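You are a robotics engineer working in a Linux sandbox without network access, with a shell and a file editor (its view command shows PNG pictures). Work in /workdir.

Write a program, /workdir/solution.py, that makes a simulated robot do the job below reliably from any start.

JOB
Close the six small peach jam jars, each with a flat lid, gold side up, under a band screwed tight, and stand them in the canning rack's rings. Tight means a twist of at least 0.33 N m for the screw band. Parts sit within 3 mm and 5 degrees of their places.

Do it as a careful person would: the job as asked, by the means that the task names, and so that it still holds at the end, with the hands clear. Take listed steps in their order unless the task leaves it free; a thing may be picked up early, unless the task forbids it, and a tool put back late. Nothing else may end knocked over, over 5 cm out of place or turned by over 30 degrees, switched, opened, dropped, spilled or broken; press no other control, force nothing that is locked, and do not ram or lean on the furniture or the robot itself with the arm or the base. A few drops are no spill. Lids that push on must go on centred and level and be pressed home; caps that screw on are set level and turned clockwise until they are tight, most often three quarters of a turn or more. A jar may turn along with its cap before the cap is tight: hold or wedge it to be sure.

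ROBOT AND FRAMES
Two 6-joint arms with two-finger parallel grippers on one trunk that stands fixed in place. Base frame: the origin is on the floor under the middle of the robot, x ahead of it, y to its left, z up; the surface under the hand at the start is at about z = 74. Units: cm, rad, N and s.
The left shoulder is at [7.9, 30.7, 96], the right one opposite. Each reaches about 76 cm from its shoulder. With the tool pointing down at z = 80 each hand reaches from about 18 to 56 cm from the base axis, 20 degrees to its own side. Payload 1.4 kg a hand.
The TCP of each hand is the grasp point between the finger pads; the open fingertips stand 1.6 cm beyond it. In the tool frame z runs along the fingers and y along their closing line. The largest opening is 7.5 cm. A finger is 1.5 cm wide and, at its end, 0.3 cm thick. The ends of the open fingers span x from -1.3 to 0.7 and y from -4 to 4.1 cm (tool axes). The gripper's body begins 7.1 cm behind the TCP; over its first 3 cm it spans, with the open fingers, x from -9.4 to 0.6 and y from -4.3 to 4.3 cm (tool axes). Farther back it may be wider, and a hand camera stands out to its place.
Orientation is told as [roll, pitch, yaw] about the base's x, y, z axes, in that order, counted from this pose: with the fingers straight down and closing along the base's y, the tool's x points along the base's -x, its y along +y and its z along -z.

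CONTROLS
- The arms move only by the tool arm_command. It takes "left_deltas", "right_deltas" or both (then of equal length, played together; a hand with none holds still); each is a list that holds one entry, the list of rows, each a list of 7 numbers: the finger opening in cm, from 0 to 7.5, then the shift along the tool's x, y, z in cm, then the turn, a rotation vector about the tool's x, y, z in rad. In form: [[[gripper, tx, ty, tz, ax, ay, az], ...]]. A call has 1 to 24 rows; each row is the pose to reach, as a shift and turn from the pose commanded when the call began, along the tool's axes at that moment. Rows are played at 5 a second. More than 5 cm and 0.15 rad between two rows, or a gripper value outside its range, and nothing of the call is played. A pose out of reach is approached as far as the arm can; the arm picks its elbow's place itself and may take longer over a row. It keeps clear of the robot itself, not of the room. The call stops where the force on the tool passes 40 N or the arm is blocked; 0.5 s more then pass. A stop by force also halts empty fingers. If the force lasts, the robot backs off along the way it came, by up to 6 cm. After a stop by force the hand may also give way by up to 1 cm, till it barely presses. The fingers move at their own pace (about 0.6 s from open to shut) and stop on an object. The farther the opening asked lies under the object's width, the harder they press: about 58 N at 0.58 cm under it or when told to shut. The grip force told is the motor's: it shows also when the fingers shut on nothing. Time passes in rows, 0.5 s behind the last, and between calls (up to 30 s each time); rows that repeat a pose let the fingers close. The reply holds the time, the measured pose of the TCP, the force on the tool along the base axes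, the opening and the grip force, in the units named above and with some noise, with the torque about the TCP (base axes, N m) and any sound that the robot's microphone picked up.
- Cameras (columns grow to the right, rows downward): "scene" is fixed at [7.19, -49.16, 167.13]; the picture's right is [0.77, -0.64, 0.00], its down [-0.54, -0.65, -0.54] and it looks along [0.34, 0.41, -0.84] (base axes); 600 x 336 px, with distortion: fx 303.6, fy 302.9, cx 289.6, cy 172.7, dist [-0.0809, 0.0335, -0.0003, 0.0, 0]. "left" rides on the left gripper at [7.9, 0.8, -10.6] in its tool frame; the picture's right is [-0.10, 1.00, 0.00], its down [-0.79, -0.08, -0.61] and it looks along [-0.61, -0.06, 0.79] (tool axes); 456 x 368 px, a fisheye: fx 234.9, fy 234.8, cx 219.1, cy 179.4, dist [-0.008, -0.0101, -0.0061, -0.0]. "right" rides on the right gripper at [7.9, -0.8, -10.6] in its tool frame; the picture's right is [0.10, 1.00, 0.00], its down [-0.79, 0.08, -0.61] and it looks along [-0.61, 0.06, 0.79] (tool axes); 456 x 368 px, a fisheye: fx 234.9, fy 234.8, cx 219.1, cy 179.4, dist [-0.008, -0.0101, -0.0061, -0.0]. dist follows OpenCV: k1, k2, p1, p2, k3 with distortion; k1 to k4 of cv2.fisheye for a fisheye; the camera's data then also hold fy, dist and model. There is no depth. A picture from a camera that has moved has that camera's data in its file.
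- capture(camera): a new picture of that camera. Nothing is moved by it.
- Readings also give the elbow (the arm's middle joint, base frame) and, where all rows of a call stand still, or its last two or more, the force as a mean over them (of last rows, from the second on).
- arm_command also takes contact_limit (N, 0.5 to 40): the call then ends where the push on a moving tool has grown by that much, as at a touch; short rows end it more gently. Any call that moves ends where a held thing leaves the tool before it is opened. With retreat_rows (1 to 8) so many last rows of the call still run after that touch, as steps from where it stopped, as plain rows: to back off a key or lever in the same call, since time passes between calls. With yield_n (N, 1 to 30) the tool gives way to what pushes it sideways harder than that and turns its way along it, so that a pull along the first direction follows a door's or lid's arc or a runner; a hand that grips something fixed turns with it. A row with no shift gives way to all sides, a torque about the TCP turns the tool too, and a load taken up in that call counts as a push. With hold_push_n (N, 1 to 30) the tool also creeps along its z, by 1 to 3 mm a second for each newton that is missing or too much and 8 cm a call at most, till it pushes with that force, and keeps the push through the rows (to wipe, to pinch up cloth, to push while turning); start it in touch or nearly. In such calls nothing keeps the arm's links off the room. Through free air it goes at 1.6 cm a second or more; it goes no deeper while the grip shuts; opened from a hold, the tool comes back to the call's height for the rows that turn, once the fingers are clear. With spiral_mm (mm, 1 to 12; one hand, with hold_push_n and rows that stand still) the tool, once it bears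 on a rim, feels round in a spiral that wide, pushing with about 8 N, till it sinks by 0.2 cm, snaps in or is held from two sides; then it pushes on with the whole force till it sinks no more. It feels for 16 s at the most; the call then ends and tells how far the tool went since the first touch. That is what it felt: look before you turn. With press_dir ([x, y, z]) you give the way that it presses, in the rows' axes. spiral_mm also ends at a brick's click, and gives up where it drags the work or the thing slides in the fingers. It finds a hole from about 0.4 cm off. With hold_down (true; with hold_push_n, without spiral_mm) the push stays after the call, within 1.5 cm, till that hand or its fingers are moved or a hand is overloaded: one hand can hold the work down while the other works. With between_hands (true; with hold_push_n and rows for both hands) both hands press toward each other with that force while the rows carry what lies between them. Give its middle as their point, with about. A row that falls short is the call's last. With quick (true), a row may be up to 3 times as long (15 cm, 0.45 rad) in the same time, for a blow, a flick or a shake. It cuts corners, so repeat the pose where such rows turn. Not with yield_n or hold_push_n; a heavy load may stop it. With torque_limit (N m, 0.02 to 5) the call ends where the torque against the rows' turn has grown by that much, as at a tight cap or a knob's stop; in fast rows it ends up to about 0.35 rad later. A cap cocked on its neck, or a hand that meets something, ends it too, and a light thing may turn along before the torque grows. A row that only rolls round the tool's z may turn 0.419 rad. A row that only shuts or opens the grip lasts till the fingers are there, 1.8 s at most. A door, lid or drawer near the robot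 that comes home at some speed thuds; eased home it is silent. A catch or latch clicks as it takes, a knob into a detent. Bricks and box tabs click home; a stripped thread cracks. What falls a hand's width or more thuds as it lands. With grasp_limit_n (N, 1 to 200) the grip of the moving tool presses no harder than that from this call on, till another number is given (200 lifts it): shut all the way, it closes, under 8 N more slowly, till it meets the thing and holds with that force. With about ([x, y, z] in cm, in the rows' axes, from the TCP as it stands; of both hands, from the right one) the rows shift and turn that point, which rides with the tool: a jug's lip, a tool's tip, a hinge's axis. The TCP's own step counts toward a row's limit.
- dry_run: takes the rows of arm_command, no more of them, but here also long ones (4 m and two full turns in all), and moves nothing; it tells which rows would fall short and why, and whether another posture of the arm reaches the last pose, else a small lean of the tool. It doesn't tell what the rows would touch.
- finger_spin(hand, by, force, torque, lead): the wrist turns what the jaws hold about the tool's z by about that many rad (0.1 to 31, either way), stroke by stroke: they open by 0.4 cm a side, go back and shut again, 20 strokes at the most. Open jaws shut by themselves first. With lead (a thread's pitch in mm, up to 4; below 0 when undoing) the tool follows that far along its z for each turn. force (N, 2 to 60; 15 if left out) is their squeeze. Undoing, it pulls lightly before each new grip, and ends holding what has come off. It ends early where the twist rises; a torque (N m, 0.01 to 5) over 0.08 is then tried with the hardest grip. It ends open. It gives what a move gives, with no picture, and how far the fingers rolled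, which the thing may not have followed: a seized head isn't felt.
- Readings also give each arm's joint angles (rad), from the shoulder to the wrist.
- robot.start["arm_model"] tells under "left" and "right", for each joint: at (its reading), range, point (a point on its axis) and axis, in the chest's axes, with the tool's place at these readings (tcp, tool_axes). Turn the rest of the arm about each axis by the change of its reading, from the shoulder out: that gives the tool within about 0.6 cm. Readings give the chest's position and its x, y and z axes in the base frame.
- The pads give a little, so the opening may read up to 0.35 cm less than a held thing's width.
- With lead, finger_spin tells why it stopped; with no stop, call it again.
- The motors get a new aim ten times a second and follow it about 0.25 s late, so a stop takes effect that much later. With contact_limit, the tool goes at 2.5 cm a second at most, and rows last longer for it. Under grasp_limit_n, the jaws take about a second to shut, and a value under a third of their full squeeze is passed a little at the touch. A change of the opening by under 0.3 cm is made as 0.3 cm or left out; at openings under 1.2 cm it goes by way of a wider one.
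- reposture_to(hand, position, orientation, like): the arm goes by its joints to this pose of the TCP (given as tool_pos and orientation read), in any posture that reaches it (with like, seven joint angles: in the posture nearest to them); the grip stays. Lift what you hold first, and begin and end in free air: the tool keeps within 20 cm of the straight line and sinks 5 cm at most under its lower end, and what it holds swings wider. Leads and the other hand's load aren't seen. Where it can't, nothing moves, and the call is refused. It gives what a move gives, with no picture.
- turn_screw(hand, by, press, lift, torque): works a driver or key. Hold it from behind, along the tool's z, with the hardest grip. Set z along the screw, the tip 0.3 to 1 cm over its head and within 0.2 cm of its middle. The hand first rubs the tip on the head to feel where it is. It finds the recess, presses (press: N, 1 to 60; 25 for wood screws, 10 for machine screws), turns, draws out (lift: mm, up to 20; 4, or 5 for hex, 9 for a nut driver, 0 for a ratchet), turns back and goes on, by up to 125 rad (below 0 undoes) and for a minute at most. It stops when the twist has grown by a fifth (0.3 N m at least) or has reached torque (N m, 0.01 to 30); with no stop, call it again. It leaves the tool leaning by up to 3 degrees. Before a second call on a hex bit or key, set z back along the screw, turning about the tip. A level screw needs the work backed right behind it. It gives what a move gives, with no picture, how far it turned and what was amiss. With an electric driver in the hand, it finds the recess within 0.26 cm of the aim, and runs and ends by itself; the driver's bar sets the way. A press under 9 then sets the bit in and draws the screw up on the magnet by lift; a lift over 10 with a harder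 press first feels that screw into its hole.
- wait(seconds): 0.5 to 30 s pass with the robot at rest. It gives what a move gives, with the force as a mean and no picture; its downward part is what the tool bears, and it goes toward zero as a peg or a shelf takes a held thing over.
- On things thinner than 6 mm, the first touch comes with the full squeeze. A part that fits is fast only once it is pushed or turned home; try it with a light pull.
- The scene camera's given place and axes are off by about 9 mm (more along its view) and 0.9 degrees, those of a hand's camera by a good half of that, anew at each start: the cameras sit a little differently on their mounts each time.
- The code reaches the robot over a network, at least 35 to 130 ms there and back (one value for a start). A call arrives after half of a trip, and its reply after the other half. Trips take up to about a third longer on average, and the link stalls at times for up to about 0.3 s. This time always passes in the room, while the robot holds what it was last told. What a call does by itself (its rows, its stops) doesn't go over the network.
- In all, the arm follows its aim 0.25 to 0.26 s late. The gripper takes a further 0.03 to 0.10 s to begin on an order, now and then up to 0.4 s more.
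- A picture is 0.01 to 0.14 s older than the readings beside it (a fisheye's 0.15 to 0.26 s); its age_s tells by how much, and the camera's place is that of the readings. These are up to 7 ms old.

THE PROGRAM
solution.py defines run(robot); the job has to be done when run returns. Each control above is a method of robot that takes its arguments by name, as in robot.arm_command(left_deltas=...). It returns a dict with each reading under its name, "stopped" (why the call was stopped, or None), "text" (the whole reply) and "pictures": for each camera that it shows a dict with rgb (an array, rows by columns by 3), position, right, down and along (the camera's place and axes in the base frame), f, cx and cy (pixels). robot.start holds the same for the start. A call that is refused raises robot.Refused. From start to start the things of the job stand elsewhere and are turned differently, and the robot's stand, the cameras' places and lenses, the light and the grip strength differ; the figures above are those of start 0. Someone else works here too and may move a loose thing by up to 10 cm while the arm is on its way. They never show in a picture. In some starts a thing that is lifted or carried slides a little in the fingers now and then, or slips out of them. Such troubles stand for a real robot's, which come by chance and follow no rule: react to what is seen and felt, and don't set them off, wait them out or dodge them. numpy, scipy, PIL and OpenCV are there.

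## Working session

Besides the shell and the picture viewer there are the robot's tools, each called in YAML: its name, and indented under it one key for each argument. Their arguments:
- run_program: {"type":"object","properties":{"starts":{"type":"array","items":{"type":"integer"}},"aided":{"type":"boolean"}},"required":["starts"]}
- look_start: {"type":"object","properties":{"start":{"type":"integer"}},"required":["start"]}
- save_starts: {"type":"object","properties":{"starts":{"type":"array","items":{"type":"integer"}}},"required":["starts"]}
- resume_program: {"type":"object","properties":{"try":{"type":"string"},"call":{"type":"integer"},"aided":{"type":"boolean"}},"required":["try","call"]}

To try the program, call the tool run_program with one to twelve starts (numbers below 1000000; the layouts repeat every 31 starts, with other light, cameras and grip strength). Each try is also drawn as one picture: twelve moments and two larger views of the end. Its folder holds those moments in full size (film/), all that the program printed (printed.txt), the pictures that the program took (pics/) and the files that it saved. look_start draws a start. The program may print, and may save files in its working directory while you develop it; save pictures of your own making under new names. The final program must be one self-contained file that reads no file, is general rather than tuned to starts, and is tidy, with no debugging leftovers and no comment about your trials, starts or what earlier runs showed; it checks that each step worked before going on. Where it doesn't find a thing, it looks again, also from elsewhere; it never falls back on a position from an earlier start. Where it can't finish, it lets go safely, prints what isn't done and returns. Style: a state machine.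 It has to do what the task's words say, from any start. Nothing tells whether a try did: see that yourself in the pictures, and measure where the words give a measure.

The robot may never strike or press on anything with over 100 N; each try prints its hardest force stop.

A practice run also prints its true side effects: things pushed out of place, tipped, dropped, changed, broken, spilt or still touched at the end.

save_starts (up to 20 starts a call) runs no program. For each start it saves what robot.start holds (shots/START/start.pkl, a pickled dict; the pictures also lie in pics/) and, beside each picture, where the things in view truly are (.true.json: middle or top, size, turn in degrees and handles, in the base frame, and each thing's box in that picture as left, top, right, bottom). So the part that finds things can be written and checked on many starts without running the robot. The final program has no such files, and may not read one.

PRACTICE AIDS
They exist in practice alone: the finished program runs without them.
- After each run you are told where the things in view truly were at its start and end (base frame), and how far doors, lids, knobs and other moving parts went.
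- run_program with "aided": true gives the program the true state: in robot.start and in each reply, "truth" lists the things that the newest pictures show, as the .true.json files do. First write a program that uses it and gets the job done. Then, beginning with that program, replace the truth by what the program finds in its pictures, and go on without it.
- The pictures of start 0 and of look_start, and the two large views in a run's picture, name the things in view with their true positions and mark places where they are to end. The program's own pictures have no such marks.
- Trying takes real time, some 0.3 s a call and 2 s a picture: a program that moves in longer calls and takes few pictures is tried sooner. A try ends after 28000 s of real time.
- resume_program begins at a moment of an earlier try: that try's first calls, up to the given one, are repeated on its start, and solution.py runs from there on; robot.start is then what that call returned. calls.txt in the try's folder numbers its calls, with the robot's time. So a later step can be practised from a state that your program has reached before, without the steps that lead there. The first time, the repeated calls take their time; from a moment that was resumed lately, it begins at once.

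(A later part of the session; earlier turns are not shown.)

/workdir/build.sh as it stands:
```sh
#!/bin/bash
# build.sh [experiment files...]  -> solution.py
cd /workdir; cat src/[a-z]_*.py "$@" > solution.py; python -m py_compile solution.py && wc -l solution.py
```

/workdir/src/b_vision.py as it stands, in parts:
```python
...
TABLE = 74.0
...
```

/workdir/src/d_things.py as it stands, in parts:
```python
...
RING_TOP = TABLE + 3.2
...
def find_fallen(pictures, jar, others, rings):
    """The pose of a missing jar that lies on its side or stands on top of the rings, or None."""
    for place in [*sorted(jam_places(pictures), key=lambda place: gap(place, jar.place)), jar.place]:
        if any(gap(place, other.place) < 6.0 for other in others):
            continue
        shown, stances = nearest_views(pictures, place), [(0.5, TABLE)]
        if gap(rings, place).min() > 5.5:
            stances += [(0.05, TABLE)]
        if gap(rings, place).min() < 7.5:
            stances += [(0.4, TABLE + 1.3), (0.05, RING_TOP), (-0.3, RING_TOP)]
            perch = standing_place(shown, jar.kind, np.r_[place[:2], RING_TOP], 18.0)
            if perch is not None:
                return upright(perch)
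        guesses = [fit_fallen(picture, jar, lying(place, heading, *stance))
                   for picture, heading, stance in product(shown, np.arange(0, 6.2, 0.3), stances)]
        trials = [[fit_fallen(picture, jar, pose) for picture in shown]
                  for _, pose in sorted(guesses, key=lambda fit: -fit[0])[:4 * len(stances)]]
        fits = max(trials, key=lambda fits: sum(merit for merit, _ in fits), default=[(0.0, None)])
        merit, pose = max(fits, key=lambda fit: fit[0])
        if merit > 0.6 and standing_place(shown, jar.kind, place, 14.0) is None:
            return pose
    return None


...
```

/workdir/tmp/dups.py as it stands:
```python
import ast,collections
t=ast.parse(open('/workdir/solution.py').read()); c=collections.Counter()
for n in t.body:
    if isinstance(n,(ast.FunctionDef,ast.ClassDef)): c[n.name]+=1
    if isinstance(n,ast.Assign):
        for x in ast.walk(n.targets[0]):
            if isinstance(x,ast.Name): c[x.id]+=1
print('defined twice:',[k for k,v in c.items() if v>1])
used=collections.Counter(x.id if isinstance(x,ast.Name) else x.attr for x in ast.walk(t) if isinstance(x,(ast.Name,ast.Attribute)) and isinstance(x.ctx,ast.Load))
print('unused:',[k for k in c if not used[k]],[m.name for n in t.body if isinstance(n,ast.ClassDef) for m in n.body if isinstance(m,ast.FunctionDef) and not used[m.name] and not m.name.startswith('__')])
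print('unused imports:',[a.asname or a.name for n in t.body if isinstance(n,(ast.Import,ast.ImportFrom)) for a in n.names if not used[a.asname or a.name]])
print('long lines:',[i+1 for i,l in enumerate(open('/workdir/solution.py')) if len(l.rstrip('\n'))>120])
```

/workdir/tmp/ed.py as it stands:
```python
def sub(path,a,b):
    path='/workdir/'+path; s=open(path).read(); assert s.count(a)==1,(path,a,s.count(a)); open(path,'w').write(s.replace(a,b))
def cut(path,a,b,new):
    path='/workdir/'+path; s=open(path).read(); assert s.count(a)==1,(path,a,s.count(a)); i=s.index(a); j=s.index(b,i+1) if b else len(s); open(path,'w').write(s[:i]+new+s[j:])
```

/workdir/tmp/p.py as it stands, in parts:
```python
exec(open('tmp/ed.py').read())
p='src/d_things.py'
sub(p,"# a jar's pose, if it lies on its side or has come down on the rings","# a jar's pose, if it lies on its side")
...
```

```bash
cd /workdir && cat src/h_choose.py src/i_job.py; cat dev/s_rackdrop.py; cat tmp/up2.py
```

```text
# ---------------------------------------------------------------- choosing the next move

class Planner:
    """Finds moves for the two arms. The right hand turns the bands, pointing straight down."""

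    def __init__(self, scene, left, right):
        self.scene, self.left, self.right = scene, left, right

    def nearer_first(self, place):
        return sorted((self.left, self.right), key=lambda arm: arm.chain.distance_to(place))

    def by_ease(self, kind):
        chain = self.right.chain
        return sorted(self.scene.of(kind), key=lambda thing: (thing.troubles, chain.distance_to(thing.place)))

    def work_stroke(self, jar, margin=0.0):
        """The swings through which a band can be turned on the jar where it stands; none if they are too few."""
        if self.scene.over_rack(jar.place) or self.right.chain.distance_to(jar.place) > 44:
            return []
        hold = Hold(Thing(SCREW_BAND, jar.place), 0.0)
        stroke = self.scene.stroke(self.right, hold, jar.place + THREAD_END * Z, jar, 3.5, push=PRESS, margin=margin)
        return stroke if len(stroke) >= (6 if jar.kind is BANDED_JAR else 14) else []

    def band_onto(self, jar, bands=None):
        """A move of a band on to the jar with the grip that can go on to turn it, or None."""
        stroke = self.work_stroke(jar)
        for band in bands or self.by_ease(SCREW_BAND):
            hold = Hold(band, 0.0)
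            for pick in self.scene.swings(self.right, hold, band.place, bend=0.55)[band.troubles:band.troubles + 3]:
                move = Move(self.right, hold, pick, jar.place + THREAD_START * Z, stroke[0])
                if self.scene.has_route(move):
                    return move
        return None

    def band_anyhow(self, jar):
        return self.band_onto(jar) or self.first_move(self.by_ease(SCREW_BAND), jar.place + THREAD_START * Z)

    def lid_onto(self, jar):
        return self.first_move(self.by_ease(FLAT_LID), jar.place + LID_SEAT * Z)

    def first_move(self, things, place):
        for thing in things:
            for move in self.scene.moves(self.nearer_first(place), thing, [place]):
                return move
        return None

    def is_at_hand(self, thing):
        """Whether the right hand can take the thing in some way."""
        return any(self.scene.swings(self.right, Hold(thing, lean), thing.place) for lean in LEANS)

    def is_shut_in(self, thing):
        """Whether a full rack would leave no hand the room to take the thing."""
        scene, grips = self.scene, product((self.right, self.left), [Hold(thing, lean) for lean in LEANS])
        with scene.with_only([Thing(CLOSED_JAR, ring) for ring in scene.rings]):
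            return not any(scene.swings(arm, hold, thing.place, margin=0.3) for arm, hold in grips)

    def free_shut_in(self, others):
        """A move that brings out one of these things if it would be shut in, or None."""
        return self.bring_out(filter(self.is_shut_in, others), lambda thing: not self.is_shut_in(thing))

    def best_spots(self, thing, cost, count):
        """The cheapest free spots for a thing; the cost may depend on their distances from the two shoulders."""
        places, spare = self.scene.spots(thing)
        costs = cost(places, self.left.chain.distance_to(places), self.right.chain.distance_to(places))
        costs = np.where(gap(places, thing.place) > 2.5, costs - np.minimum(spare, 7.0), np.inf)
        return best_apart(places, costs, count)

    def relay(self, thing, spots, usable, wise):
        """A move of the thing to the first of these spots at which it is usable and wise to have it, or None."""
        def holds_at(place, test):
            with self.scene.supposing(thing, place):
                return test()

        places = (place for place in spots if holds_at(place, usable))
        moves = self.scene.moves(self.nearer_first(thing.place), thing, places)
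        return next((move for move in moves if holds_at(move.place, wise)), None)

    def work_spots(self, jar):
        def cost(places, left, right):
            ease = 0.15 * np.abs(right - 30) + 0.3 * np.maximum(left - 52, 0)
            return np.where((right > 17) & (right < 43), ease, np.inf)

        return self.best_spots(jar, cost, 30)

    def bring_jar(self, jar, foresight):
        """A move of the jar to where it can be closed; with foresight, only to where nothing then blocks the rest."""
        def wise():
            lid = jar.kind is not OPEN_JAR or self.lid_onto(jar)
            band = jar.kind is BANDED_JAR or self.band_anyhow(jar)
            with self.scene.supposing(jar, jar.place, CLOSED_JAR):
                return lid and band and self.to_ring(jar)

        if not foresight:
            return self.relay(jar, self.work_spots(jar), lambda: self.work_stroke(jar), lambda: True)
        return self.relay(jar, self.work_spots(jar), lambda: self.work_stroke(jar, margin=0.6), wise)

    def bring_out(self, things, usable):
        """A move of an awkwardly placed thing into the open, to where it is usable, or None."""
        def cost(places, left, right):
            cramped = np.maximum(self.scene.ledge + 12 - places[:, 0], 0)
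            return np.where(np.minimum(left, right) < 55, 0.2 * np.maximum(left, right) + cramped, np.inf)

        moves = (self.relay(thing, self.best_spots(thing, cost, 200), lambda: True, lambda: usable(thing))
                 for thing in things)
        return next(filter(None, moves), None)

    def make_room(self, jar):
        """A move that helps to clear the best spot for closing the jar, or None."""
        scene = self.scene
        loose = [thing for thing in scene.things
                 if thing is not jar and scene.off_board(thing.place) > 0 and scene.ring_at(thing.place) is None]
        with scene.with_only([thing for thing in scene.things if thing not in loose]):
            spots = [spot for spot in self.work_spots(jar) if self.work_stroke(Thing(jar.kind, spot))]
        near = [thing for thing in loose if spots and gap(thing.place, spots[0]) < 13.0]
        near.sort(key=lambda thing: gap(thing.place, spots[0]))
        return self.bring_out(near, lambda thing: gap(thing.place, spots[0]) > 14.0)

    def tidy_up(self):
        """A move of a lid that lies askew on to a free post, or of such a band on to the table, or None."""
        scene = self.scene
        askew = [thing for thing in scene.things if thing.slope is not None and thing.troubles < 5]
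        for thing in sorted(askew, key=lambda thing: -thing.place[2]):
            others = [other for other in scene.things if other is not thing]
            posts = [post for post in scene.posts if all(gap(post, other.place) > 7.5 for other in others)]
            moves = scene.moves(self.nearer_first(thing.place), thing, sorted(posts, key=lambda post: post[0]))
            move = next(moves, None) if thing.kind is FLAT_LID else self.bring_out([thing], self.is_at_hand)
            if move is not None:
                return move
        return None

    def to_foot(self, jar):
        """An arm and a grip that can stand a fallen jar up, or None.

        If need be, its foot is dragged into the open or hoisted out of the rack."""
        scene, options, foot = self.scene, [], jar.fallen[:3, 3]
        hoist = max(RING_TOP + 4.5 - foot[2], 1.0) if scene.over_rack(foot) else 0.0
        for drag, lean, turn in product((2.5,) if hoist else (0.0, 2.5, 5.0, 7.5), LEANS, (0.0, np.pi)):
            poses = rising_poses(jar, turn, lean, drag, hoist)
            place = apply(poses[-1], HOLD)
            spare = min(scene.room(place - np.outer([0, 9], Z), jar, floor=False).min() - 3.6, place[0] - scene.front)
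            way = np.vstack([raised(poses[0], [6.5, 3.0]), poses[::3], raised(poses[-1], [0.0, 4.0])])
            for arm in self.nearer_first(jar.place):
                if scene.allows(arm, way[None], jar)[0]:
                    stretch = np.maximum(EASY_BEND - arm.chain.bend(way), 0).max()
                    cost = abs(lean) + 0.1 * drag + 0.1 * turn + 2.5 * stretch + 2 * max(0.5 - spare, 0)
                    options.append((cost, arm, (turn, lean, drag, hoist)))
        return min(options, key=lambda option: option[0])[1:] if options else None

    def to_ring(self, jar):
        """A move of the jar into its ring or else a free one: the far ones first, since the hand comes in low."""
        scene = self.scene
        own = scene.ring_at(jar.place)
        others = [thing for thing in scene.things if thing is not jar]
        free = [ring for ring in scene.rings if all(gap(ring, other.place) > 6.0 for other in others)]
        for ring in [own] if own is not None else sorted(free, key=lambda ring: -ring[0] - 0.4 * gap(ring, jar.place)):
            for move in scene.moves(self.nearer_first(ring), jar, [ring]):
                return move
        return None


# ---------------------------------------------------------------- the job

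PATIENCE = 25           # setbacks before the job is given up
MOST_STEPS = 160


class Job:
    """The state machine: each state is a method that does one step and returns the next state."""

    def __init__(self, robot):
        link = Link(robot)
        self.arms = self.left, self.right = [Arm(link, name) for name in ("left", "right")]
        self.scene = Scene()
        self.planner = Planner(self.scene, *self.arms)
        self.calibrated = False
        self.jar = self.move = None     # what the present step is about
        self.involved = []
        self.surveyed = False           # nothing has been touched since the last survey
        self.steps = self.setbacks = 0
        self.recoveries = 0             # tries at the present recovery

    def run(self):
        state = self.calibrate
        while state is not None:
            try:
                state = state()
            except (Setback, ValueError) as setback:        # a fit may also fail on a poor picture
                print(f"{state.__name__}: {setback}")
                self.setbacks += 1
                for thing in self.involved:
                    thing.troubles += 1
                self.involved = []
                state = self.recover if self.calibrated else self.calibrate
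                if self.setbacks >= PATIENCE + 3:
                    state = self.give_up

    def calibrate(self):
        scene = self.scene
        with scene.keeping_out(*TABLE_SPACE):
            for arm in self.arms:
                go_home(scene, arm)
            scene.rack = calibrate_arms(scene, self.arms)
            scene.ledge = measure_ledge(scene, self.arms)
        self.calibrated = True
        return self.survey

    def survey(self):
        """Look over the table; if something is missing, look again from other sides."""
        scene, known, pictures, sightings = self.scene, self.scene.things + self.scene.lost, [], []
        for arm in self.arms:
            go_home(scene, arm)
        for sweep in range(3):
            with scene.keeping_out(*TABLE_SPACE):
                fresh = [picture for arm in self.arms for picture in overview(scene, arm, sweep)]
            pictures += fresh
            sightings += [sighting for picture in fresh for sighting in sight_things(picture)]
            self.check_rack(pictures)
            scene.update(known, find_things(pictures, sightings))
            if sweep:
                self.seek_missing(pictures)
            if scene.complete:
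                break
        self.surveyed = True
        return self.decide

    def seek_missing(self, pictures):
        """Look in the survey's pictures for jars that have fallen over and for lids and bands that lie askew."""
        scene = self.scene
        for jar in scene.lost + [jar for jar in scene.of(*JARS) if jar.doubtful]:
            jar.doubtful, others = False, [other for other in scene.of(*JARS) if other is not jar]
            pose = find_fallen(pictures, jar, others, scene.rings)
            if pose is not None:
                lay_down(jar, pose)
                scene.lost = [other for other in scene.lost if other is not jar]
                scene.things = [thing for thing in scene.things if gap(thing.place, jar.place) > 5.0] + [jar]
        for kind, count in scene.needs().items():
            if len(scene.of(kind)) < count and len(scene.of(*JARS)) == COUNT:
                scene.things += find_strays(pictures, kind, scene.things)[:count - len(scene.of(kind))]

    def check_rack(self, pictures):
        views = [holes for holes in map(rack_holes, pictures) if len(holes)]
        if views and np.mean([is_astray(self.scene.rack, holes) for holes in views]) > 0.6:
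            rack = find_rack(views)
            if rack is not None:
                self.scene.rack = rack

    def decide(self):
        """Choose the next step: the jar that is furthest on comes first."""
        jars = [jar for jar in self.scene.of(*JARS) if not (jar.kind is CLOSED_JAR and jar.centred)]
        jars.sort(key=lambda jar: (jar.troubles // 4, jar.fallen is None, -JARS.index(jar.kind),
                                   self.right.chain.distance_to(jar.place)))
        if not jars:
            return self.finish if self.surveyed else self.survey
        self.steps += 1
        for foresight, self.jar in product((True, False), jars if self.steps < MOST_STEPS else []):
            for state, self.move in self.steps_for(self.jar, foresight):
                if self.move:
                    self.surveyed = False
                    return state
        return self.give_up if self.surveyed else self.survey

    def steps_for(self, jar, foresight):
        """The states that would bring a jar on, the best first, each with its move if one is found."""
        planner = self.planner
        yield self.examine, next((thing for thing in self.scene.things if thing.doubtful), None)
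        yield self.shift, planner.tidy_up()
        if jar.fallen is not None:
            yield self.raise_jar, planner.to_foot(jar)
        elif jar.kind is CLOSED_JAR and self.scene.ring_at(jar.place) is not None:
            yield self.check_in_ring if jar.off is None else self.centre_in_ring, planner.to_ring(jar)
        elif jar.kind is CLOSED_JAR:
            yield self.shift, planner.free_shut_in(self.scene.of(*JARS[:3], FLAT_LID, SCREW_BAND))
            yield self.stand_in_rack, planner.to_ring(jar)
            yield self.shift, planner.bring_out([jar], planner.to_ring)
        elif not planner.work_stroke(jar):
            yield self.shift, planner.bring_jar(jar, foresight)
            if not foresight:
                yield self.shift, planner.make_room(jar)
                yield self.shift, planner.bring_out([jar], lambda _: planner.bring_jar(jar, False))
        elif jar.kind is OPEN_JAR:
            yield self.put_lid, planner.lid_onto(jar)
            yield self.shift, planner.bring_jar(jar, True)
        elif jar.kind is LIDDED_JAR:
            yield self.put_band, planner.band_onto(jar)
            bands = planner.by_ease(SCREW_BAND)
            yield self.shift, planner.bring_out(bands, lambda band: planner.band_onto(jar, [band]))
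            if not any(map(planner.is_at_hand, bands)):
                yield self.shift, planner.bring_out(bands, planner.is_at_hand)
            yield self.put_band, planner.band_anyhow(jar)
            yield self.shift, planner.bring_out(bands, lambda _: planner.band_anyhow(jar))
        else:
            yield self.regrip_band, Move(self.right, Hold(jar, 0.0), planner.work_stroke(jar)[0], jar.place, 0.0)

    def begin(self, arm, *things):
        self.involved = list(things)
        for other in self.arms:
            if other is not arm:
                go_home(self.scene, other)

    def examine(self):
        """See how a lid or band lies that has turned up in a new place, or has given trouble."""
        thing = self.move
        thing.doubtful = False
        for arm in self.planner.nearer_first(thing.place):
            self.begin(arm, thing)
            pictures = list(close_views(self.scene, arm, thing))
            lid, band = (find_pose(pictures, kind, thing.place) for kind in (FLAT_LID, SCREW_BAND))
            is_band = band[0] > min(0.6, lid[0] + (0.1 if thing.kind is FLAT_LID else -0.1))
            kind, (merit, pose) = (SCREW_BAND, band) if is_band else (FLAT_LID, lid)
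            if merit > 0.4:
                thing.kind = kind
                self.scene.lay(thing, pose)
                return self.decide
        thing.troubles += 1
        return self.decide

    def shift(self):
        """Move a thing to a better place on the table."""
        move = self.move
        self.begin(move.arm, move.hold.thing)
        take(self.scene, move.arm, move.hold, move.pick)
        set_down(self.scene, move.arm, move.place, move.drop)
        return self.decide

    def put_lid(self):
        move = self.move
        self.begin(move.arm, move.hold.thing, self.jar)
        take(self.scene, move.arm, move.hold, move.pick)
        lay_lid(self.scene, move.arm, self.jar, move.drop)
        centre_lid(self.scene, move.arm, move.hold.thing, self.jar)
        self.scene.things.remove(move.hold.thing)
        return self.decide

    def put_band(self):
        move, jar = self.move, self.jar
        arm, hold = move.arm, move.hold
        self.begin(arm, hold.thing, jar)
        take(self.scene, arm, hold, move.pick)
        seat_band(self.scene, arm, jar, move.drop)
        self.scene.things.remove(hold.thing)
        jar.kind = BANDED_JAR
        if arm is self.right and hold.lean == 0.0 and move.drop in self.planner.work_stroke(jar)[:4]:
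            hold.thing, hold.origin = jar, (jar.place, move.drop)
            hold.in_tool = hold.in_tool @ upright(-THREAD_START * Z)
            return self.start_thread
        arm.relax()
        let_go(arm, 3.0)
        return self.decide

    def regrip_band(self):
        move = self.move
        self.begin(move.arm, self.jar)
        grasp(self.scene, move.arm, move.hold, move.pick)
        press_down(move.arm)
        return self.start_thread

    def start_thread(self):
        """Turn the band as far as one stroke goes, and lift the jar by it."""
        arm, hold = self.right, self.right.hold
        stroke = self.planner.work_stroke(self.jar) or [hold.origin[1]]
        turn_band(arm, [hold.origin[1], stroke[-1]])
        hold.in_tool = hold.in_tool @ upright((self.jar.place[2] - arm.held_pose[2, 3]) * Z)
        hold.origin = arm.held_pose[:3, 3], stroke[-1]
        lift(self.scene, arm)
        return self.screw_tight

    def screw_tight(self):
        tighten(self.scene, self.right, self.left)
        put_back(self.scene, self.right)
        return self.decide

    def stand_in_rack(self):
        move = self.move
        self.begin(move.arm, self.jar)
        take(self.scene, move.arm, move.hold, move.pick)
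        set_down(self.scene, move.arm, move.place, move.drop)
        return self.check_in_ring

    def centre_in_ring(self):
        move = self.move
        self.begin(move.arm, self.jar)
        self.jar.nudges += 1
        nudge(self.scene, move.arm, move.hold, move.pick, -self.jar.off)
        return self.check_in_ring

    def check_in_ring(self):
        self.begin(self.move.arm, self.jar)
        self.jar.off = measure_in_ring(self.scene, self.move.arm, self.jar)
        return self.decide

    def raise_jar(self):
        arm, grip = self.move
        self.begin(arm, self.jar)
        stand_up(self.scene, arm, self.jar, grip)
        return self.decide

    def recover(self):
        self.recoveries += 1
        self.clear_hands()
        self.recoveries = 0
        return self.survey if self.setbacks < PATIENCE else self.give_up

    def clear_hands(self):
        """Put back what is held and take the hands away."""
        scene = self.scene
        for arm in self.arms:
            arm.relax()
            holds = arm.hold is not None and arm.width > 5.5 and not arm.unburdened
            if holds and arm.held_pose[2, 3] > arm.hold.origin[0][2] + 0.8:
                if scene.room(apply(arm.pose, arm.hold.points), arm.hold.thing).min() < 1.0:
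                    arm.rise(2.0)
                put_back(scene, arm, skip=self.recoveries - 1)
            elif not is_home(arm):
                if arm.hold is not None:
                    arm.hold.thing.place = np.r_[arm.held_pose[:2, 3], arm.hold.thing.place[2]]
                let_go(arm, 0.0)
                while scene.room(apply(arm.pose, HAND)).min() < 1.5 and arm.pose[2, 3] < CLEAR - 3:
                    arm.rise(2.0)
            go_home(scene, arm)

    def finish(self):
        if len(self.scene.of(*JARS)) < COUNT:
            return self.give_up
        print("All six jars are closed tight and stand in the rack.")
        return None

    def give_up(self):
        for self.recoveries in (1, 2, 3):
            with suppress(Setback):
                self.clear_hands()
                break
        jars = self.scene.of(*JARS)
        print(f"Not done: {COUNT - sum(jar.kind is CLOSED_JAR for jar in jars)} of the jars are not closed tight, "
              f"{COUNT - sum(jar.centred for jar in jars)} do not stand in the rack.")
        return None


def run(robot):
    Job(robot).run()
def script(J):
    sc=J.scene; V=CFG.get('v',{}); rng=np.random.default_rng(int(KEY)+1000*V.get('seed',0))
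    def step(state):
        try: return state()
        except Setback as e:
            print('x:',state.__name__,e); J.setbacks+=1
            for t in J.involved: t.troubles+=1
            J.involved=[]; return J.recover
    closed=int(KEY) not in V.get('open',[])
    state=J.decide
    while closed and state.__name__!='stand_in_rack': state=step(state)
    jars=[J.jar] if closed else sorted(sc.of(OPEN_JAR),key=lambda t:J.left.chain.distance_to(t.place))
    def targets():
        for _ in range(40):
            p=apply(sc.rack,[rng.uniform(-13,13),rng.uniform(-8.5,8.5),0]); p[2]=RING_TOP+rng.uniform(-0.5,1.0)
            if 1.8<gap(sc.rings,p).min()<4.6: yield p
    for jar in jars[:3]:
        m=next(sc.moves(J.planner.nearer_first(jar.place),jar,targets()),None)
        if not m: continue
        J.begin(m.arm)
        try: take(sc,m.arm,m.hold,m.pick); go(sc,m.arm,sc.lifted(m.arm,m.hold,m.place,m.drop))
        except Setback as e: print('x:',e); break
        p=m.arm.held_pose[:3,3]; print('x: drop',jar.kind.name,p,'off ring %.1f'%gap(sc.rings,p).min())
        let_go(m.arm,4.0); jar.place=np.r_[p[:2],TABLE]; jar.troubles+=1; break
    J.clear_hands()
    if V.get('collect'):
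        J.survey(); print('x: surveyed',[(t.kind.name,t.place,t.fallen is not None) for t in sc.of(*JARS) if gap(t.place,sc.rack[:3,3])<22],len(sc.lost))
        L=[t for P_ in PICS[-14:] for t in P_[-1] or [] if 'jam jar' in t['name']]
        t=min(L,key=lambda t:gap(apply(D.M,t['centre']),jar.place)); c=apply(D.M,t['centre']); print('x: true',c,t['tilt'],'off ring %.1f'%gap(sc.rings,c).min())
        with sc.keeping_out(c,9.0,TABLE+14.5):
            for arm in J.planner.nearer_first(c)[:1]:
                J.begin(arm)
                for spin in (0.0,1.2,-1.2):
                    if try_to_go(sc,arm,view_of(arm,c,24,0.1,spin)): arm.look(); print('x: close',D.n)
        return None
    n0=D.n; state=J.survey
    while state is not None and D.n<n0+V.get('calls',400) and J.setbacks<6:
        state=step(state)
        if state is not None and state.__name__ in('put_lid','put_band') and len(sc.of(*JARS))==COUNT and all(t.fallen is None for t in sc.things): break
    print('x: end',[(t.kind.name,t.place,t.fallen is not None) for t in sc.of(*JARS) if gap(t.place,sc.rack[:3,3])<22],len(sc.lost))
    return None
src=open('tmp/upset.py').read().split("if __name__")[0]; exec(src)
import time as T_
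for run in sys.argv[1:]:
    run,_,which=run.partition(':'); d=loadrun(run); n,ns=surveys(d)[int(which or -1)]; J=job_at(run,n); sc=J.scene; known=sc.things+sc.lost
    P=[pic(d,k) for k in ns]; cuts=[i+1 for i in range(len(P)-1) if P[i].name=='right' and P[i+1].name=='left']+[len(P)]; S=[]; a=0; t0=T_.time()
    for sweep,b in enumerate(cuts):
        S+=[s for p in P[a:b] for s in sight_things(p)]; a=b
        sc.update(known,find_things(P[:b],S)); dd=sum(j.doubtful for j in sc.of(*JARS)),len(sc.lost)
        if sweep or len(cuts)==1: J.seek_missing(P[:b])
        if sc.complete: break
    T=[x for x in true_jars(d,P) if x[1]>10 or x[0][2]>80.5]; F=[j for j in sc.of(*JARS) if j.fallen is not None or j.place[2]>76]
    print(run[-7:],'sweep',sweep,dd,sc.complete,'true',[(c.round(1),t) for c,t in T][:1],'found',[(j.kind.name,apply(j.fallen,4.9*Z).round(1),int(np.degrees(np.arccos(j.fallen[2,2])))) if j.fallen is not None else j.place.round(1) for j in F],'%.0fs'%(T_.time()-t0))
```

```bash
cd /workdir && cat src/e_plan.py
```

```text
# ---------------------------------------------------------------- planning grips and ways

COUNT = 6
TABLE_SPACE = (45.0, 0.0), 100.0, TABLE + 11.5      # a column that holds all the things, wherever they are
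TABLE_REACH = 51.0                          # things stand safely this far to either side of the rack
RINGS = np.array([[x, y, RACK_FLOOR - PLATE] for x in (-9.65, 0.0, 9.65) for y in (-4.8, 4.8)])
HOLD = np.array([-0.3, 0.0, 0.75])          # a held thing's axis goes through this point of the tool,
LID_HOLD = np.array([0.1, 0.0, 1.35])       # and a lid's through this one
STRAY_TIP = 0.3                             # from this far over a stray lid's foot the fingertips feel their way down
PRESS = 8.0                                 # N, on a band while it finds its thread
DIP = 1.3                                   # a load may pass this much lower than it is aimed
TIP_CORNERS = np.array([[0.65, 0.0, 1.6], [-1.0, 0.0, 1.6]])
SIGHT = np.array([-0.26, 0.0, 0.966])       # the middle of the camera's clear view, in the tool's axes,
SIGHT_PAST = np.array([-0.14, 0.0, 0.99])   # and of its view past a held thing
LEANS = (0.3, 0.45, 0.15, 0.6, 0.75, 0.0, 0.9, 1.05, 1.2, -0.15, -0.3, -0.45, -0.6)
SWINGS = np.array([0.0, 0.25, -0.25, 0.5, -0.5, 0.8, -0.8, 1.1, -1.1, 1.45, -1.45, 1.8, -1.8])
LEAST_BEND, EASY_BEND = 0.3, 0.9            # of the elbow: a stretched arm moves and feels less exactly
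FULL_STROKE = np.linspace(1.9, -1.9, 20)


def hand_points():
    """Points on the open hand with its wrist and camera, in the tool's frame."""
    points = [(x, 0.0, -12.4) for x in (0.0, 2.0, 4.0, 6.0)]
    points += product((6.9, 9.7), (-2.2, 0.0, 2.2), (-13.7, -10.8))
    for z, back, side in ((1.6, -1.0, 4.1), (0.0, -2.3, 4.3), (-2.0, -3.9, 4.7), (-3.5, -5.4, 5.4),
                          (-5.0, -9.4, 7.2), (-7.0, -9.4, 7.2), (-9.0, -9.4, 4.5)):
        across = (-side, side) if z > -4 else np.linspace(-side, side, 5)
        points += product(np.linspace(back, 0.65, int((0.65 - back) / 2.5) + 2), across, [z])
    wrist = [circle(r, z, 8) - [4.4, 0, 0] for r, z in ((3, -13), (3, -17), (3.5, -21), (4.5, -25), (4.5, -29))]
    return np.vstack([points, *wrist])


HAND = hand_points()
LEEWAY = np.minimum(0.05 + 0.15 * (1.6 - HAND[:, 2]), 0.9)


def ledge_room(points, ledge):
    return np.maximum(points[..., 0] - ledge, np.abs(points[..., 2] - np.mean(LEDGE_LEVELS)) - np.ptp(LEDGE_LEVELS) / 2)


def body_room(points):
    """How far each point is from the ledge and the arms' feet, where the robot itself takes them to be."""
    x, y, z = np.moveaxis(points, -1, 0)
    return np.minimum(ledge_room(points, LEDGE), np.maximum(np.hypot(x - 6, np.abs(y) - 30) - 7.1, z - 102))


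class Hold:
    """A thing and its pose in the tool's frame."""

    def __init__(self, thing, lean, tip=None):
        self.thing, self.lean = thing, lean
        R = tool_axes(0.0, lean)
        if tip is None:
            tip = STRAY_TIP if thing.stray else thing.kind.tip
        point = LID_HOLD if thing.kind is FLAT_LID and lean > 0 else HOLD
        self.in_tool = frame(R.T, point + R[2] * (min((TIP_CORNERS - point) @ R[2]) - tip))
        self.origin = None              # the place and the swing at which it was taken
        self.slid = 0.0                 # how much lower it may hang

    def pose(self, arm, place, swing):
        """The tool's pose with the thing at this place, upright or as it lies, swung off the line from the shoulder."""
        slope = self.thing.pose[:3, :3] if np.array_equal(place, self.thing.place) else np.eye(3)
        return frame(slope @ about("z", arm.chain.heading_to(place) + swing), place) @ inverse(self.in_tool)

    @property
    def points(self):
        kind = self.thing.kind
        levels = np.linspace(-self.slid, kind.height, 3)
        return apply(self.in_tool, np.vstack([circle(kind.radius, z, 12) for z in levels]))


@dataclass
class Move:
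    """A plan to carry a thing to a place."""
    arm: Arm
    hold: Hold
    pick: float         # the tool's swing where it takes the thing
    place: np.ndarray
    drop: float         # and where it puts it


def covered_kind(known, looks_banded, spare_bands):
    """How far on a covered jar is. A band is hard to tell from afar, so the number of loose ones must agree."""
    if known is OPEN_JAR or (known is BANDED_JAR and not looks_banded and spare_bands > 0):
        return LIDDED_JAR
    return BANDED_JAR if known is LIDDED_JAR and looks_banded and spare_bands < 0 else known


class Scene:
    """What stands on the table and round it, and the free ways between."""

    def __init__(self):
        self.rack, self.ledge = upright([60.0, 8.0, PLATE]), LEDGE      # until they are measured
        self.things = []
        self.lost = []                  # jars that the last survey has missed
        self.posts, self.board = [], None      # the board's pose, and half its length and width
        self.barriers = []              # upright columns to keep out of: place, radius and top
        self.footholds = []             # every place where a thing has stood: the table is there

    def of(self, *kinds):
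        return [thing for thing in self.things if thing.kind in kinds]

    @property
    def rings(self):
        return apply(self.rack, RINGS)

    def ring_at(self, place):
        return next((ring for ring in self.rings if gap(ring, place) < 2.0), None)

    def over_rack(self, place):
        return gap(self.rings, place).min() < 7.0

    def off_board(self, places):
        if self.board is None:
            return np.full(np.shape(places)[:-1], np.inf)
        return (np.abs(apply(inverse(self.board[0]), places)[..., :2]) - self.board[1]).max(axis=-1)

    def standing(self, place):
        """The place at the nearest of the levels on which things stand there."""
        ground = BOARD if self.off_board(place) < 0 else TABLE if self.ring_at(place) is None else RACK_FLOOR
        levels = np.array([ground, RING_TOP if self.over_rack(place) else POST, TABLE + LID_SEAT])
        return np.r_[place[:2], levels[np.argmin(np.abs(levels - place[2]))]]

    @property
    def front(self):
        """From this x on, a carried thing is surely over the table."""
        return min((mark[0] for mark in self.footholds + self.posts), default=0.0) - 1.0

    def update(self, known, seen):
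        """Take over what a survey has found, with what is known of those things."""
        jars, untouched = [thing for thing in seen if thing.kind in JARS][:COUNT], not known
        spare_bands = sum(thing.kind is SCREW_BAND for thing in seen) - sum(old.kind in JARS[:2] for old in known)
        for thing in sorted(seen, key=lambda thing: min((gap(thing.place, old.place) for old in known), default=0)):
            alike = [old for old in known if old.kind is thing.kind or (old.kind in JARS and thing.kind in JARS)]
            old = min(alike, key=lambda old: gap(old.place, thing.place), default=None)
            if old is None or gap(old.place, thing.place) > 12.0:
                old = Thing(BANDED_JAR if thing.kind is CLOSED_JAR else thing.kind, thing.place)
                old.doubtful = thing.stray or not untouched
            known = [other for other in known if other is not old]
            thing.troubles, thing.nudges = old.troubles, old.nudges
            thing.off = old.off if gap(old.place, thing.place) < 0.8 else None
            if thing.kind in JARS:
                thing.place[2] = TABLE if self.ring_at(thing.place) is None else RACK_FLOOR
                if thing.doubtful:
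                    thing.kind = old.kind
                elif thing.kind is not OPEN_JAR:
                    thing.kind = covered_kind(old.kind, thing.kind is CLOSED_JAR, spare_bands)
            elif old.doubtful or old.troubles or np.any(np.abs(old.place - thing.place) > [1.2, 1.2, 2.5]):
                thing.doubtful = True
            else:
                thing.place, thing.slope = old.place, old.slope
        self.things, self.lost = jars, [old for old in known if old.kind in JARS][:COUNT - len(jars)]
        for kind, count in self.needs().items():
            self.things += [thing for thing in seen if thing.kind is kind][:count]
        for thing in self.things:
            if not thing.doubtful:
                self.mark(thing.place)

    def lay(self, thing, pose):
        """Take over how a lid or band was found to lie; it may turn out to be one that is known."""
        place = self.standing(pose[:3, 3])
        if any(other is not thing and np.linalg.norm(other.place - pose[:3, 3]) < 0.8 for other in self.of(thing.kind)):
            self.things.remove(thing)
        elif np.hypot(*pose[:2, 2]) < 0.08 and abs(place[2] - pose[2, 3]) < 0.35:
            thing.place, thing.slope = place, None
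            self.mark(place)
        else:
            thing.place, thing.slope = pose[:3, 3], pose[:3, :3]

    def mark(self, place):
        """Keep in mind that a thing has stood here, on a post or on the table."""
        if place[2] < BOARD and all(gap(place, mark) > 3.0 for mark in self.footholds):
            self.footholds.append(place)
        elif place[2] == POST and len(self.posts) < COUNT and all(gap(place, post) > 8.0 for post in self.posts):
            self.posts.append(place)
            middle, size, turn = cv2.minAreaRect(np.array(self.posts, np.float32)[:, :2].copy())
            self.board = frame(about("z", np.radians(turn)), [*middle, BOARD]), np.array(size) / 2 + 3.8

    def needs(self):
        """How many loose lids and bands there must be."""
        return {FLAT_LID: COUNT - len(self.of(*JARS[1:])), SCREW_BAND: COUNT - len(self.of(*JARS[2:]))}

    @property
    def complete(self):
        jars = [jar for jar in self.of(*JARS) if not jar.doubtful]
        return len(jars) == COUNT and all(len(self.of(kind)) >= count for kind, count in self.needs().items())

    @contextmanager
    def keeping_out(self, place, radius, top):
        self.barriers.append((place, radius, top))
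        try:
            yield
        finally:
            self.barriers.pop()

    @contextmanager
    def supposing(self, thing, place, kind=None):
        """For planning ahead: the scene with one thing elsewhere, or further on."""
        before = thing.place, thing.kind, thing.slope
        thing.place, thing.kind, thing.slope = place, kind or thing.kind, None
        try:
            yield
        finally:
            thing.place, thing.kind, thing.slope = before

    @contextmanager
    def with_only(self, things):
        before, self.things = self.things, things
        try:
            yield
        finally:
            self.things = before

    def room(self, points, without=None, floor=True):
        """How far each point is from the nearest obstacle, but for the thing left out."""
        x, y, z = np.moveaxis(points, -1, 0).copy()
        along, across, _ = np.moveaxis(np.abs(apply(inverse(self.rack), points)), -1, 0)
        rack = np.minimum(np.maximum(along - 14.2, across - 9.2), np.maximum(along - 17, across - 4))
        room = np.minimum.reduce([
            np.maximum(rack, z - RING_TOP),
            np.maximum(self.off_board(points), z - BOARD),
            ledge_room(points, self.ledge),
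            np.maximum(np.interp(y, *self.back()) + 0.4 * (z - TABLE) - x, np.abs(y - self.rack[1, 3]) - 38),
            z - TABLE + (0 if floor else 99)])
        columns = [(thing.place, thing.radius, thing.top[2]) for thing in self.things if thing is not without]
        columns += [(post, 2.3, POST) for post in self.posts]
        columns += [((6 + self.ledge - LEDGE, side), 6.3, 106.0) for side in (-30, 30)]       # the shoulders
        low, high = np.array([[x.min(), y.min(), z.min()], [x.max(), y.max(), z.max()]]) + [[-3], [3]]
        for (u, v, *_), radius, top in columns + self.barriers:
            if low[2] < top and low[0] - radius < u < high[0] + radius and low[1] - radius < v < high[1] + radius:
                room = np.minimum(room, np.maximum(np.sqrt((x - u) ** 2 + (y - v) ** 2) - radius, z - top))
        return room

    def back(self):
        """For each y, the x up to which the table is free: the card stands behind the rack and the things."""
        ys = np.arange(-60.0, 80.0, 2.0)
        marks = np.array([self.rack[:3, 3], *self.footholds, *self.posts])
        behind_things = np.where(np.abs(ys[:, None] - marks[:, 1]) < 11, marks[:, 0] + 6.0, 0).max(axis=1)
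        return ys, np.maximum(behind_things, self.rack[0, 3] + np.abs(self.rack[0, :2]) @ [16.0, 9.2] + 5.5)

    def allows(self, arm, poses, without=None, margin=0.0, bend=LEAST_BEND, push=0.0):
        """For each run of poses: whether the arm reaches them all and the hand touches nothing there.

        The robot also refuses aims that lie in its own body, as they may while the hand presses."""
        good = arm.chain.reaches(poses, bend=bend).all(axis=-1)
        if good.any():
            poses = poses[good].reshape(-1, 4, 4)
            free = self.room(apply(poses, HAND), without) >= LEEWAY + margin
            free &= body_room(apply(arm.chain.aim(arm.chain.true_joints(poses), push), HAND)) > 0.1 * push
            good[good] = free.reshape(good.sum(), -1).all(axis=1)
        return good

    def swings(self, arm, hold, place, **demands):
        """The swings at which the hand can come down to hold a thing at this place, and lift it."""
        heights = np.linspace(0, max(self.lift(place), hold.thing.kind.hover) + 0.8, 3)
        poses = np.stack([raised(hold.pose(arm, place, SWINGS), height) for height in heights], axis=1)
        return list(SWINGS[self.allows(arm, poses, hold.thing, **demands)])

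    def lead(self, arm, hold, swing):
        """How far in front of a band, or behind it, the fingers can come down: they only just span its middle."""
        goal, kind = hold.pose(arm, hold.thing.place, swing), hold.thing.kind
        leads = np.outer([2.5, 2.0, -3.2, 1.5, 0.0] if kind.radius > 3.5 else [0.0], np.cross(goal[:3, 1], Z))
        ways = shifted(goal, leads[:, None] + np.outer([kind.hover + 0.5, kind.height - kind.tip - 0.6], Z))
        return next(iter(leads[self.allows(arm, ways, hold.thing, bend=0.55)]), leads[-1])

    def stroke(self, arm, hold, place, without, height=0.0, **demands):
        """The longest clockwise run of swings through which the hand can turn what it holds at this place."""
        poses = hold.pose(arm, place, FULL_STROKE)
        good = self.allows(arm, np.stack([poses, raised(poses, height)], axis=1), without, **demands)
        runs = np.split(np.arange(len(good)), np.flatnonzero(~good))
        return max((list(FULL_STROKE[run[good[run]]]) for run in runs), key=len)

    def lifted(self, arm, hold, place, swing):
        """The pose at which a thing is just clear of its place, and of the ledge."""
        forward = max(0.0, self.ledge + hold.thing.kind.radius + 1.8 - place[0])
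        return shifted(hold.pose(arm, place, swing), [forward, 0.0, self.lift(place) + hold.slid])

    def lift(self, place):
        return 2.5 if self.ring_at(place) is None else RING_TOP + 1.3 - RACK_FLOOR

    def clearance(self, poses, ends, hold, spare=1.8):
        """For each pose of a way: whether the hand and its load have room to spare, and whether they at least pass."""
        travelled = np.linalg.norm(poses[..., None, :3, 3] - ends[:, :3, 3], axis=-1)

        def clear(points, dip, spare):
            least, room = (self.room(apply(T, points) - dip * Z, hold and hold.thing).min(-1) for T in (ends, poses))
            wishes = (least + 0.15 * travelled).min(axis=-1), least.min()
            return np.array([room + 0.15 >= np.minimum(wish, spare) for wish in wishes])

        if hold is None:
            return clear(HAND, 0.0, spare)
        return clear(np.vstack([HAND, hold.points]), 0.0, spare) & clear(hold.points[:12], DIP, 0.6)

    def low_route(self, arm, start, goal, hold):
        """The rows that carry a jar close over the table, round the other jars rather than over them, or None."""
        chain, jar, ends = arm.chain, hold.thing, np.array([start, goal])
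        held = ends @ hold.in_tool
        places = held[:, :3, 3]
        if jar.kind not in JARS or places[:, 2].max() > RING_TOP + 2.5 or gap(*places) < 3.0:
            return None
        swings = np.angle((held[:, 0, 0] + 1j * held[:, 1, 0]) / np.exp(1j * chain.heading_to(places)))

        def poses_at(spots):
            behind, ahead = gap(spots, places[0]), gap(spots, places[1])
            return hold.pose(arm, spots, (swings[0] * ahead + swings[1] * behind) / (ahead + behind))

        cells = AREA[::4, ::4] + (RING_TOP + 1.8) * Z
        free = (cells[..., 0] > self.front) & chain.reaches(poses_at(cells), margin=0.2)
        free |= gap(cells[:, :, None], places).min(axis=-1) < 3.0
        costs = np.full(free.shape, np.inf)
        low, high = (self.clearance(poses_at(cells[free] + rise * Z), ends, hold)[0] for rise in (0.0, 7.5))
        costs[free] = np.select([low, high], [1.0, 8.0], 60.0)
        path = cheapest_path(cells, costs + 2 * ramp(self.room(cells + 6 * Z, jar), 7.5, 5.0), *places)
        if path is None:
            return None
        levels, run = np.arange(2.5, 17.0, 0.5), np.r_[0, np.cumsum(gap(path[1:], path[:-1]))]
        path[:, 2] = TABLE
        roomy = self.clearance(poses_at(path[:, None] + levels[:, None] * Z), ends, hold)[0]
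        needs = np.where(roomy, levels[0], levels + 0.5).max(axis=1)
        path[:, 2] += np.max(needs - 0.8 * np.maximum(np.abs(run - run[:, None]) - 2.0, 0), axis=1)

        def way(share):
            return poses_at(np.stack([np.interp(share * run[-1], run, values) for values in path.T], axis=-1))

        first, last = way(np.array([0.0, 1.0]))
        rows = np.vstack([line(start, first, 1.5), paced(way, 2.0), line(last, goal, 1.5)])
        passable = chain.reaches(rows, 0.02, 0.15) & self.clearance(rows, ends, hold, 1.3)[1]
        return rows if passable.all() and roomy[:, -1].all() else None

    def route(self, arm, start, goal, hold=None):
        """The rows of the lowest free way over the things from start to goal, or None."""
        chain, ends = arm.chain, np.array([start, goal])
        heavy = hold is not None and hold.thing.kind in JARS
        radii = chain.distance_to(ends[:, :3, 3])

        def over(T, level, limit):
            """T at this level, drawn in to this radius and leant forward as far as the reach demands."""
            out, radius = (T[:3, 3] - chain.shoulder) * [1, 1, 0], chain.distance_to(T[:3, 3])
            place = [*(chain.shoulder + out * np.clip(radius, 23, limit) / radius)[:2], level]
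            leans = np.outer(np.arange(0.0, 0.35 if heavy else 0.8, 0.1), np.cross(out, Z) / radius)
            poses = frame(Rotation.from_rotvec(leans).as_matrix() @ T[:3, :3], place)
            return next(iter(poses[chain.reaches(poses, margin=0.02, bend=0.2)]), None)

        def straight_up(T, level):
            """A load is raised and lowered straight, so that it would fall back on its place if it slipped."""
            poses = raised(T, np.linspace(level - T[2, 3], 0, 8) if hold else [0.0])
            return next(iter(poses[chain.reaches(poses, margin=0.02, bend=0.2)]), T)

        makeshifts = []
        for rise, limit in [(None, 99), *product((0, 3, 6, 9, 12, 16), (99, 60, 52, 44, 36))]:
            if radii.max() < limit < 99:
                continue
            marks, level = [start, goal], ends[:, 2, 3].max() + (rise or 0)
            if rise is not None:
                marks[1:1] = straight_up(start, level), *(over(T, level, limit) for T in ends), straight_up(goal, level)
                if any(T is None for T in marks):
                    continue
            marks = [A for A, B in zip(marks, marks[1:]) if A is start or np.linalg.norm((B - A)[:3, 3]) > 0.5] + [goal]
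            marks[1:-1] = [T for T in marks[1:-1] if np.linalg.norm((T - start)[:3, 3]) > 0.5]
            rows = np.vstack([arm.sweep(A, B, 2.5 if heavy else 3.5) for A, B in zip(marks, marks[1:])])
            roomy, passable = map(all, self.clearance(rows, ends, hold))
            over_table = hold is None or rows[:, 0, 3].min() > min(self.front, *ends[:, 0, 3]) - 1.0
            if roomy and over_table:
                return rows
            if passable:
                makeshifts.append((not roomy, not over_table, len(makeshifts), rows))
        return min(makeshifts)[-1] if makeshifts else None

    def viewpoints(self, arm, thing, distance, axes):
        """Free poses from which the camera sees the thing's top unhidden; those with the given axes first."""
        wishes = sorted(product(LEANS, SWINGS), key=lambda wish: abs(wish[0] - 0.1) + 0.4 * abs(wish[1]))
        lean, swing = np.transpose(wishes)
        R = np.repeat([*axes, *tool_axes(arm.chain.heading_to(thing.place) + swing, lean)], 2, axis=0)
        sights = np.outer(np.resize([distance, distance + 7], len(R)), SIGHT_PAST if arm.hold else SIGHT)
        poses = frame(R, thing.top - np.einsum("nij,nj->ni", R, sights + arm.mount[:3, 3]))
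        for T in poses[arm.chain.reaches(poses)]:
            rays = np.linspace(thing.top + circle(2.5, 0, 6), apply(T, arm.mount[:3, 3]), 20)[3:]
            if self.allows(arm, T[None, None], margin=1.2)[0] and self.room(rays, thing).min() > 0:
                yield T

    def spots(self, thing):
        """Free places on the table for a thing, with the room to spare round it: little at the table's ends."""
        low, high = np.min(self.footholds + self.posts, axis=0), np.max(self.footholds + self.posts, axis=0)
        x, y = self.rack[:2, 3]
        xs = np.arange(min(low[0], x - np.abs(self.rack[0, :2]) @ [14.0, 9.2] + 3.0) - 0.5, max(high[0], x + 18.0))
        ys = np.arange(min(low[1], y - TABLE_REACH), max(high[1], y + TABLE_REACH))
        places = np.stack(np.meshgrid(xs, ys, [TABLE]), -1).reshape(-1, 3)
        spare = np.minimum(self.room(places - 9 * Z, thing, floor=False), places[:, 0] - self.ledge) - thing.kind.radius
        spare = np.where(np.all((places <= high) & (places[:, 1:2] >= low[1]), axis=1), spare, np.minimum(spare, 1.5))
        return places[spare > 1.0], spare[spare > 1.0]

    def moves(self, arms, thing, places):
        """For each of these places in turn, the handiest move of the thing to it, if one of the arms can manage it.

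        After trouble with the thing, it is gripped another way."""
        def handy(arm, hold, place):
            swings = np.array(self.swings(arm, hold, place))
            poses = raised(hold.pose(arm, place, swings), 4.0)
            stretch = np.maximum(EASY_BEND - arm.chain.bend(poses), 0)
            return sorted(zip(0.6 * np.abs(swings) + 2.5 * stretch + 0.5 * ~arm.can_halt(poses, hold), swings))[:3]

        holds = [Hold(thing, lean) for lean in LEANS]
        grips = [(arm, hold, handy(arm, hold, thing.place)) for arm, hold in product(arms, holds)]
        grips = [grip for grip in grips if grip[2]]
        ideal = 0.3 if thing.kind in JARS else 0.0      # flat things are measured best from straight above
        for place in places if grips else ():
            options = [(a + b + abs(hold.lean - ideal) + 0.2 * arms.index(arm), Move(arm, hold, pick, place, drop))
                       for arm, hold, picks in grips
                       for (a, pick), (b, drop) in product(picks, handy(arm, hold, place))]
            found = {}
            for _, move in sorted(options, key=lambda option: option[0])[:20 + 10 * (thing.troubles % 3)]:
                if len(found) <= thing.troubles % 3 and (move.arm, move.hold) not in found and self.has_route(move):
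                    found[move.arm, move.hold] = move
            yield from list(found.values())[-1:]

    def has_route(self, move):
        arm, hold = move.arm, move.hold
        ends = self.lifted(arm, hold, hold.thing.place, move.pick), self.lifted(arm, hold, move.place, move.drop)
        return self.route(arm, *ends, hold) is not None


def cheapest_path(cells, costs, start, goal):
    """A smooth line from start to goal through a grid of cells that cost this much to cross, or None."""
    here, there = (np.unravel_index(np.argmin(gap(cells, end)), costs.shape) for end in (start, goal))
    steps, totals = np.hypot(*np.mgrid[-1:2, -1:2]), np.full(costs.shape, np.inf)
    totals[there] = 0.0
    for _ in range(2 * max(costs.shape)):
        totals = np.minimum(totals, grey_erosion(totals, structure=-steps) + costs - 1)
    if np.isinf(totals[here]):
        return None
    path, totals = [start], np.pad(totals, 1, constant_values=np.inf)
    while here != there:
        around = totals[here[0]:here[0] + 3, here[1]:here[1] + 3] + np.where(steps > 0, steps, np.inf)
        here = tuple(np.add(here, np.unravel_index(np.argmin(around), (3, 3))) - 1)
        path.append(goal if here == there else cells[here])
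    chord = np.linspace(start, goal, len(path))
    bow = gaussian_filter1d(np.vstack([-(path - chord)[:0:-1], path - chord, -(path - chord)[-2::-1]]), 1.5, axis=0)
    return chord + bow[len(path) - 1:2 * len(path) - 1]


def best_apart(places, costs, count, apart=3.0):
    """The cheapest places that are not too near each other."""
    for _ in range(count):
        if not np.isfinite(costs).any():
            return
        place = places[np.argmin(costs)]
        costs = np.where(gap(places, place) < apart, np.inf, costs)
        yield place
```

```bash
cd /workdir && ./build.sh >/dev/null; (time python tmp/up2.py 058_start10 058_start4 058_start17 056_start63:1) 2>&1 | cut -c1-260
```

```text
start10 sweep 1 (1, 0) True true [(array([47.2,  3.8, 80.4]), 88)] found [('closed jar', array([47.5,  2.9, 79.3]), 101)] 13s
_start4 sweep 1 (1, 0) True true [(array([55. , -0.3, 80.5]), 87)] found [('closed jar', array([55.1, -0.4, 80.3]), 88)] 13s
start17 sweep 1 (0, 1) True true [(array([50.4,  2.5, 80.4]), 87)] found [('closed jar', array([50.1,  2.1, 81.1]), 83)] 13s
start63 sweep 0 (1, 0) True true [(array([53.9,  9.3, 80. ]), 63)] found [('closed jar', array([53.9,  9.3, 80.1]), 64)] 10s

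real	0m51.933s
user	1m19.332s
sys	0m0.320s
```

```bash
cd /workdir && python - <<'E'
exec(open('tmp/ed.py').read())
sub('src/d_things.py',"stances += [(0.4, TABLE + 1.3), (0.05, RING_TOP), (-0.3, RING_TOP)]","stances += [(0.4, TABLE + 1.3), (0.05, RING_TOP)]")
E
./build.sh >/dev/null; (python tmp/up2.py 058_start10 058_start4 058_start17 058_start9 058_start8 058_start16 2>&1 | cut -c1-260) & (python tmp/up2.py 056_start63:1 058_start0 058_start1 058_start2 058_start19 058_start5 058_start15 2>&1 | cut -c1-260); wait; python tmp/dups.py
```

```text
start63 sweep 0 (1, 0) True true [(array([53.9,  9.3, 80. ]), 63)] found [('closed jar', array([53.9,  9.3, 80.1]), 64)] 17s
_start0 sweep 1 (0, 1) True true [(array([55.8,  7.9, 82.1]), 0)] found [array([55.7,  7.7, 77.2])] 22s
_start1 sweep 0 (1, 0) True true [(array([47.2, 13.8, 82.1]), 0)] found [array([47.2, 13.8, 77.2])] 4s
_start2 sweep 1 (0, 1) True true [(array([37.7, 13.2, 82.1]), 0)] found [array([37.7, 13.1, 77.2])] 9s
start19 sweep 1 (0, 1) True true [(array([42. ,  5.1, 82.1]), 0)] found [array([42. ,  5.2, 77.2])] 12s
_start5 sweep 1 (0, 1) True true [(array([66.3,  1.6, 77.3]), 88)] found [('open jar', array([66.6,  1.3, 77.2]), 88)] 12s
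start15 sweep 1 (1, 0) True true [(array([56.5,  1.4, 77.4]), 87)] found [('closed jar', array([56.7,  1.1, 77.1]), 89)] 13s
start10 sweep 1 (1, 0) True true [(array([47.2,  3.8, 80.4]), 88)] found [('closed jar', array([47.6,  3.1, 79.7]), 69)] 20s
_start4 sweep 1 (1, 0) True true [(array([55. , -0.3, 80.5]), 87)] found [('closed jar', array([55.1, -0.4, 80.3]), 88)] 21s
start17 sweep 1 (0, 1) True true [(array([50.4,  2.5, 80.4]), 87)] found [('closed jar', array([50.1,  2.1, 81.1]), 83)] 17s
_start9 sweep 0 (1, 0) True true [(array([49.7, 13.6, 80. ]), 56)] found [('open jar', array([50.2, 13.8, 79.7]), 53)] 16s
_start8 sweep 1 (0, 1) True true [(array([55.3,  6.3, 79.7]), 55)] found [('closed jar', array([55.3,  6.2, 79.5]), 56)] 18s
start16 sweep 1 (0, 1) True true [(array([50.2,  4.4, 79.6]), 54)] found [('closed jar', array([50.2,  4.2, 79.6]), 54)] 11s
defined twice: []
unused: [] []
unused imports: []
long lines: []
```

```bash
cd /workdir && (time python tmp/fake.py 13 0 2) 2>&1 | cut -c1-100 | sort | uniq -c | head -20
```

```text
      1 
      1 0 calls 916 7s
      1 13 calls 1006 34s
      1 2 calls 968 8s
      3 All six jars are closed tight and stand in the rack.
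      1 real	0m48.730s
      1 sys	0m0.560s
      1 user	0m48.361s
```

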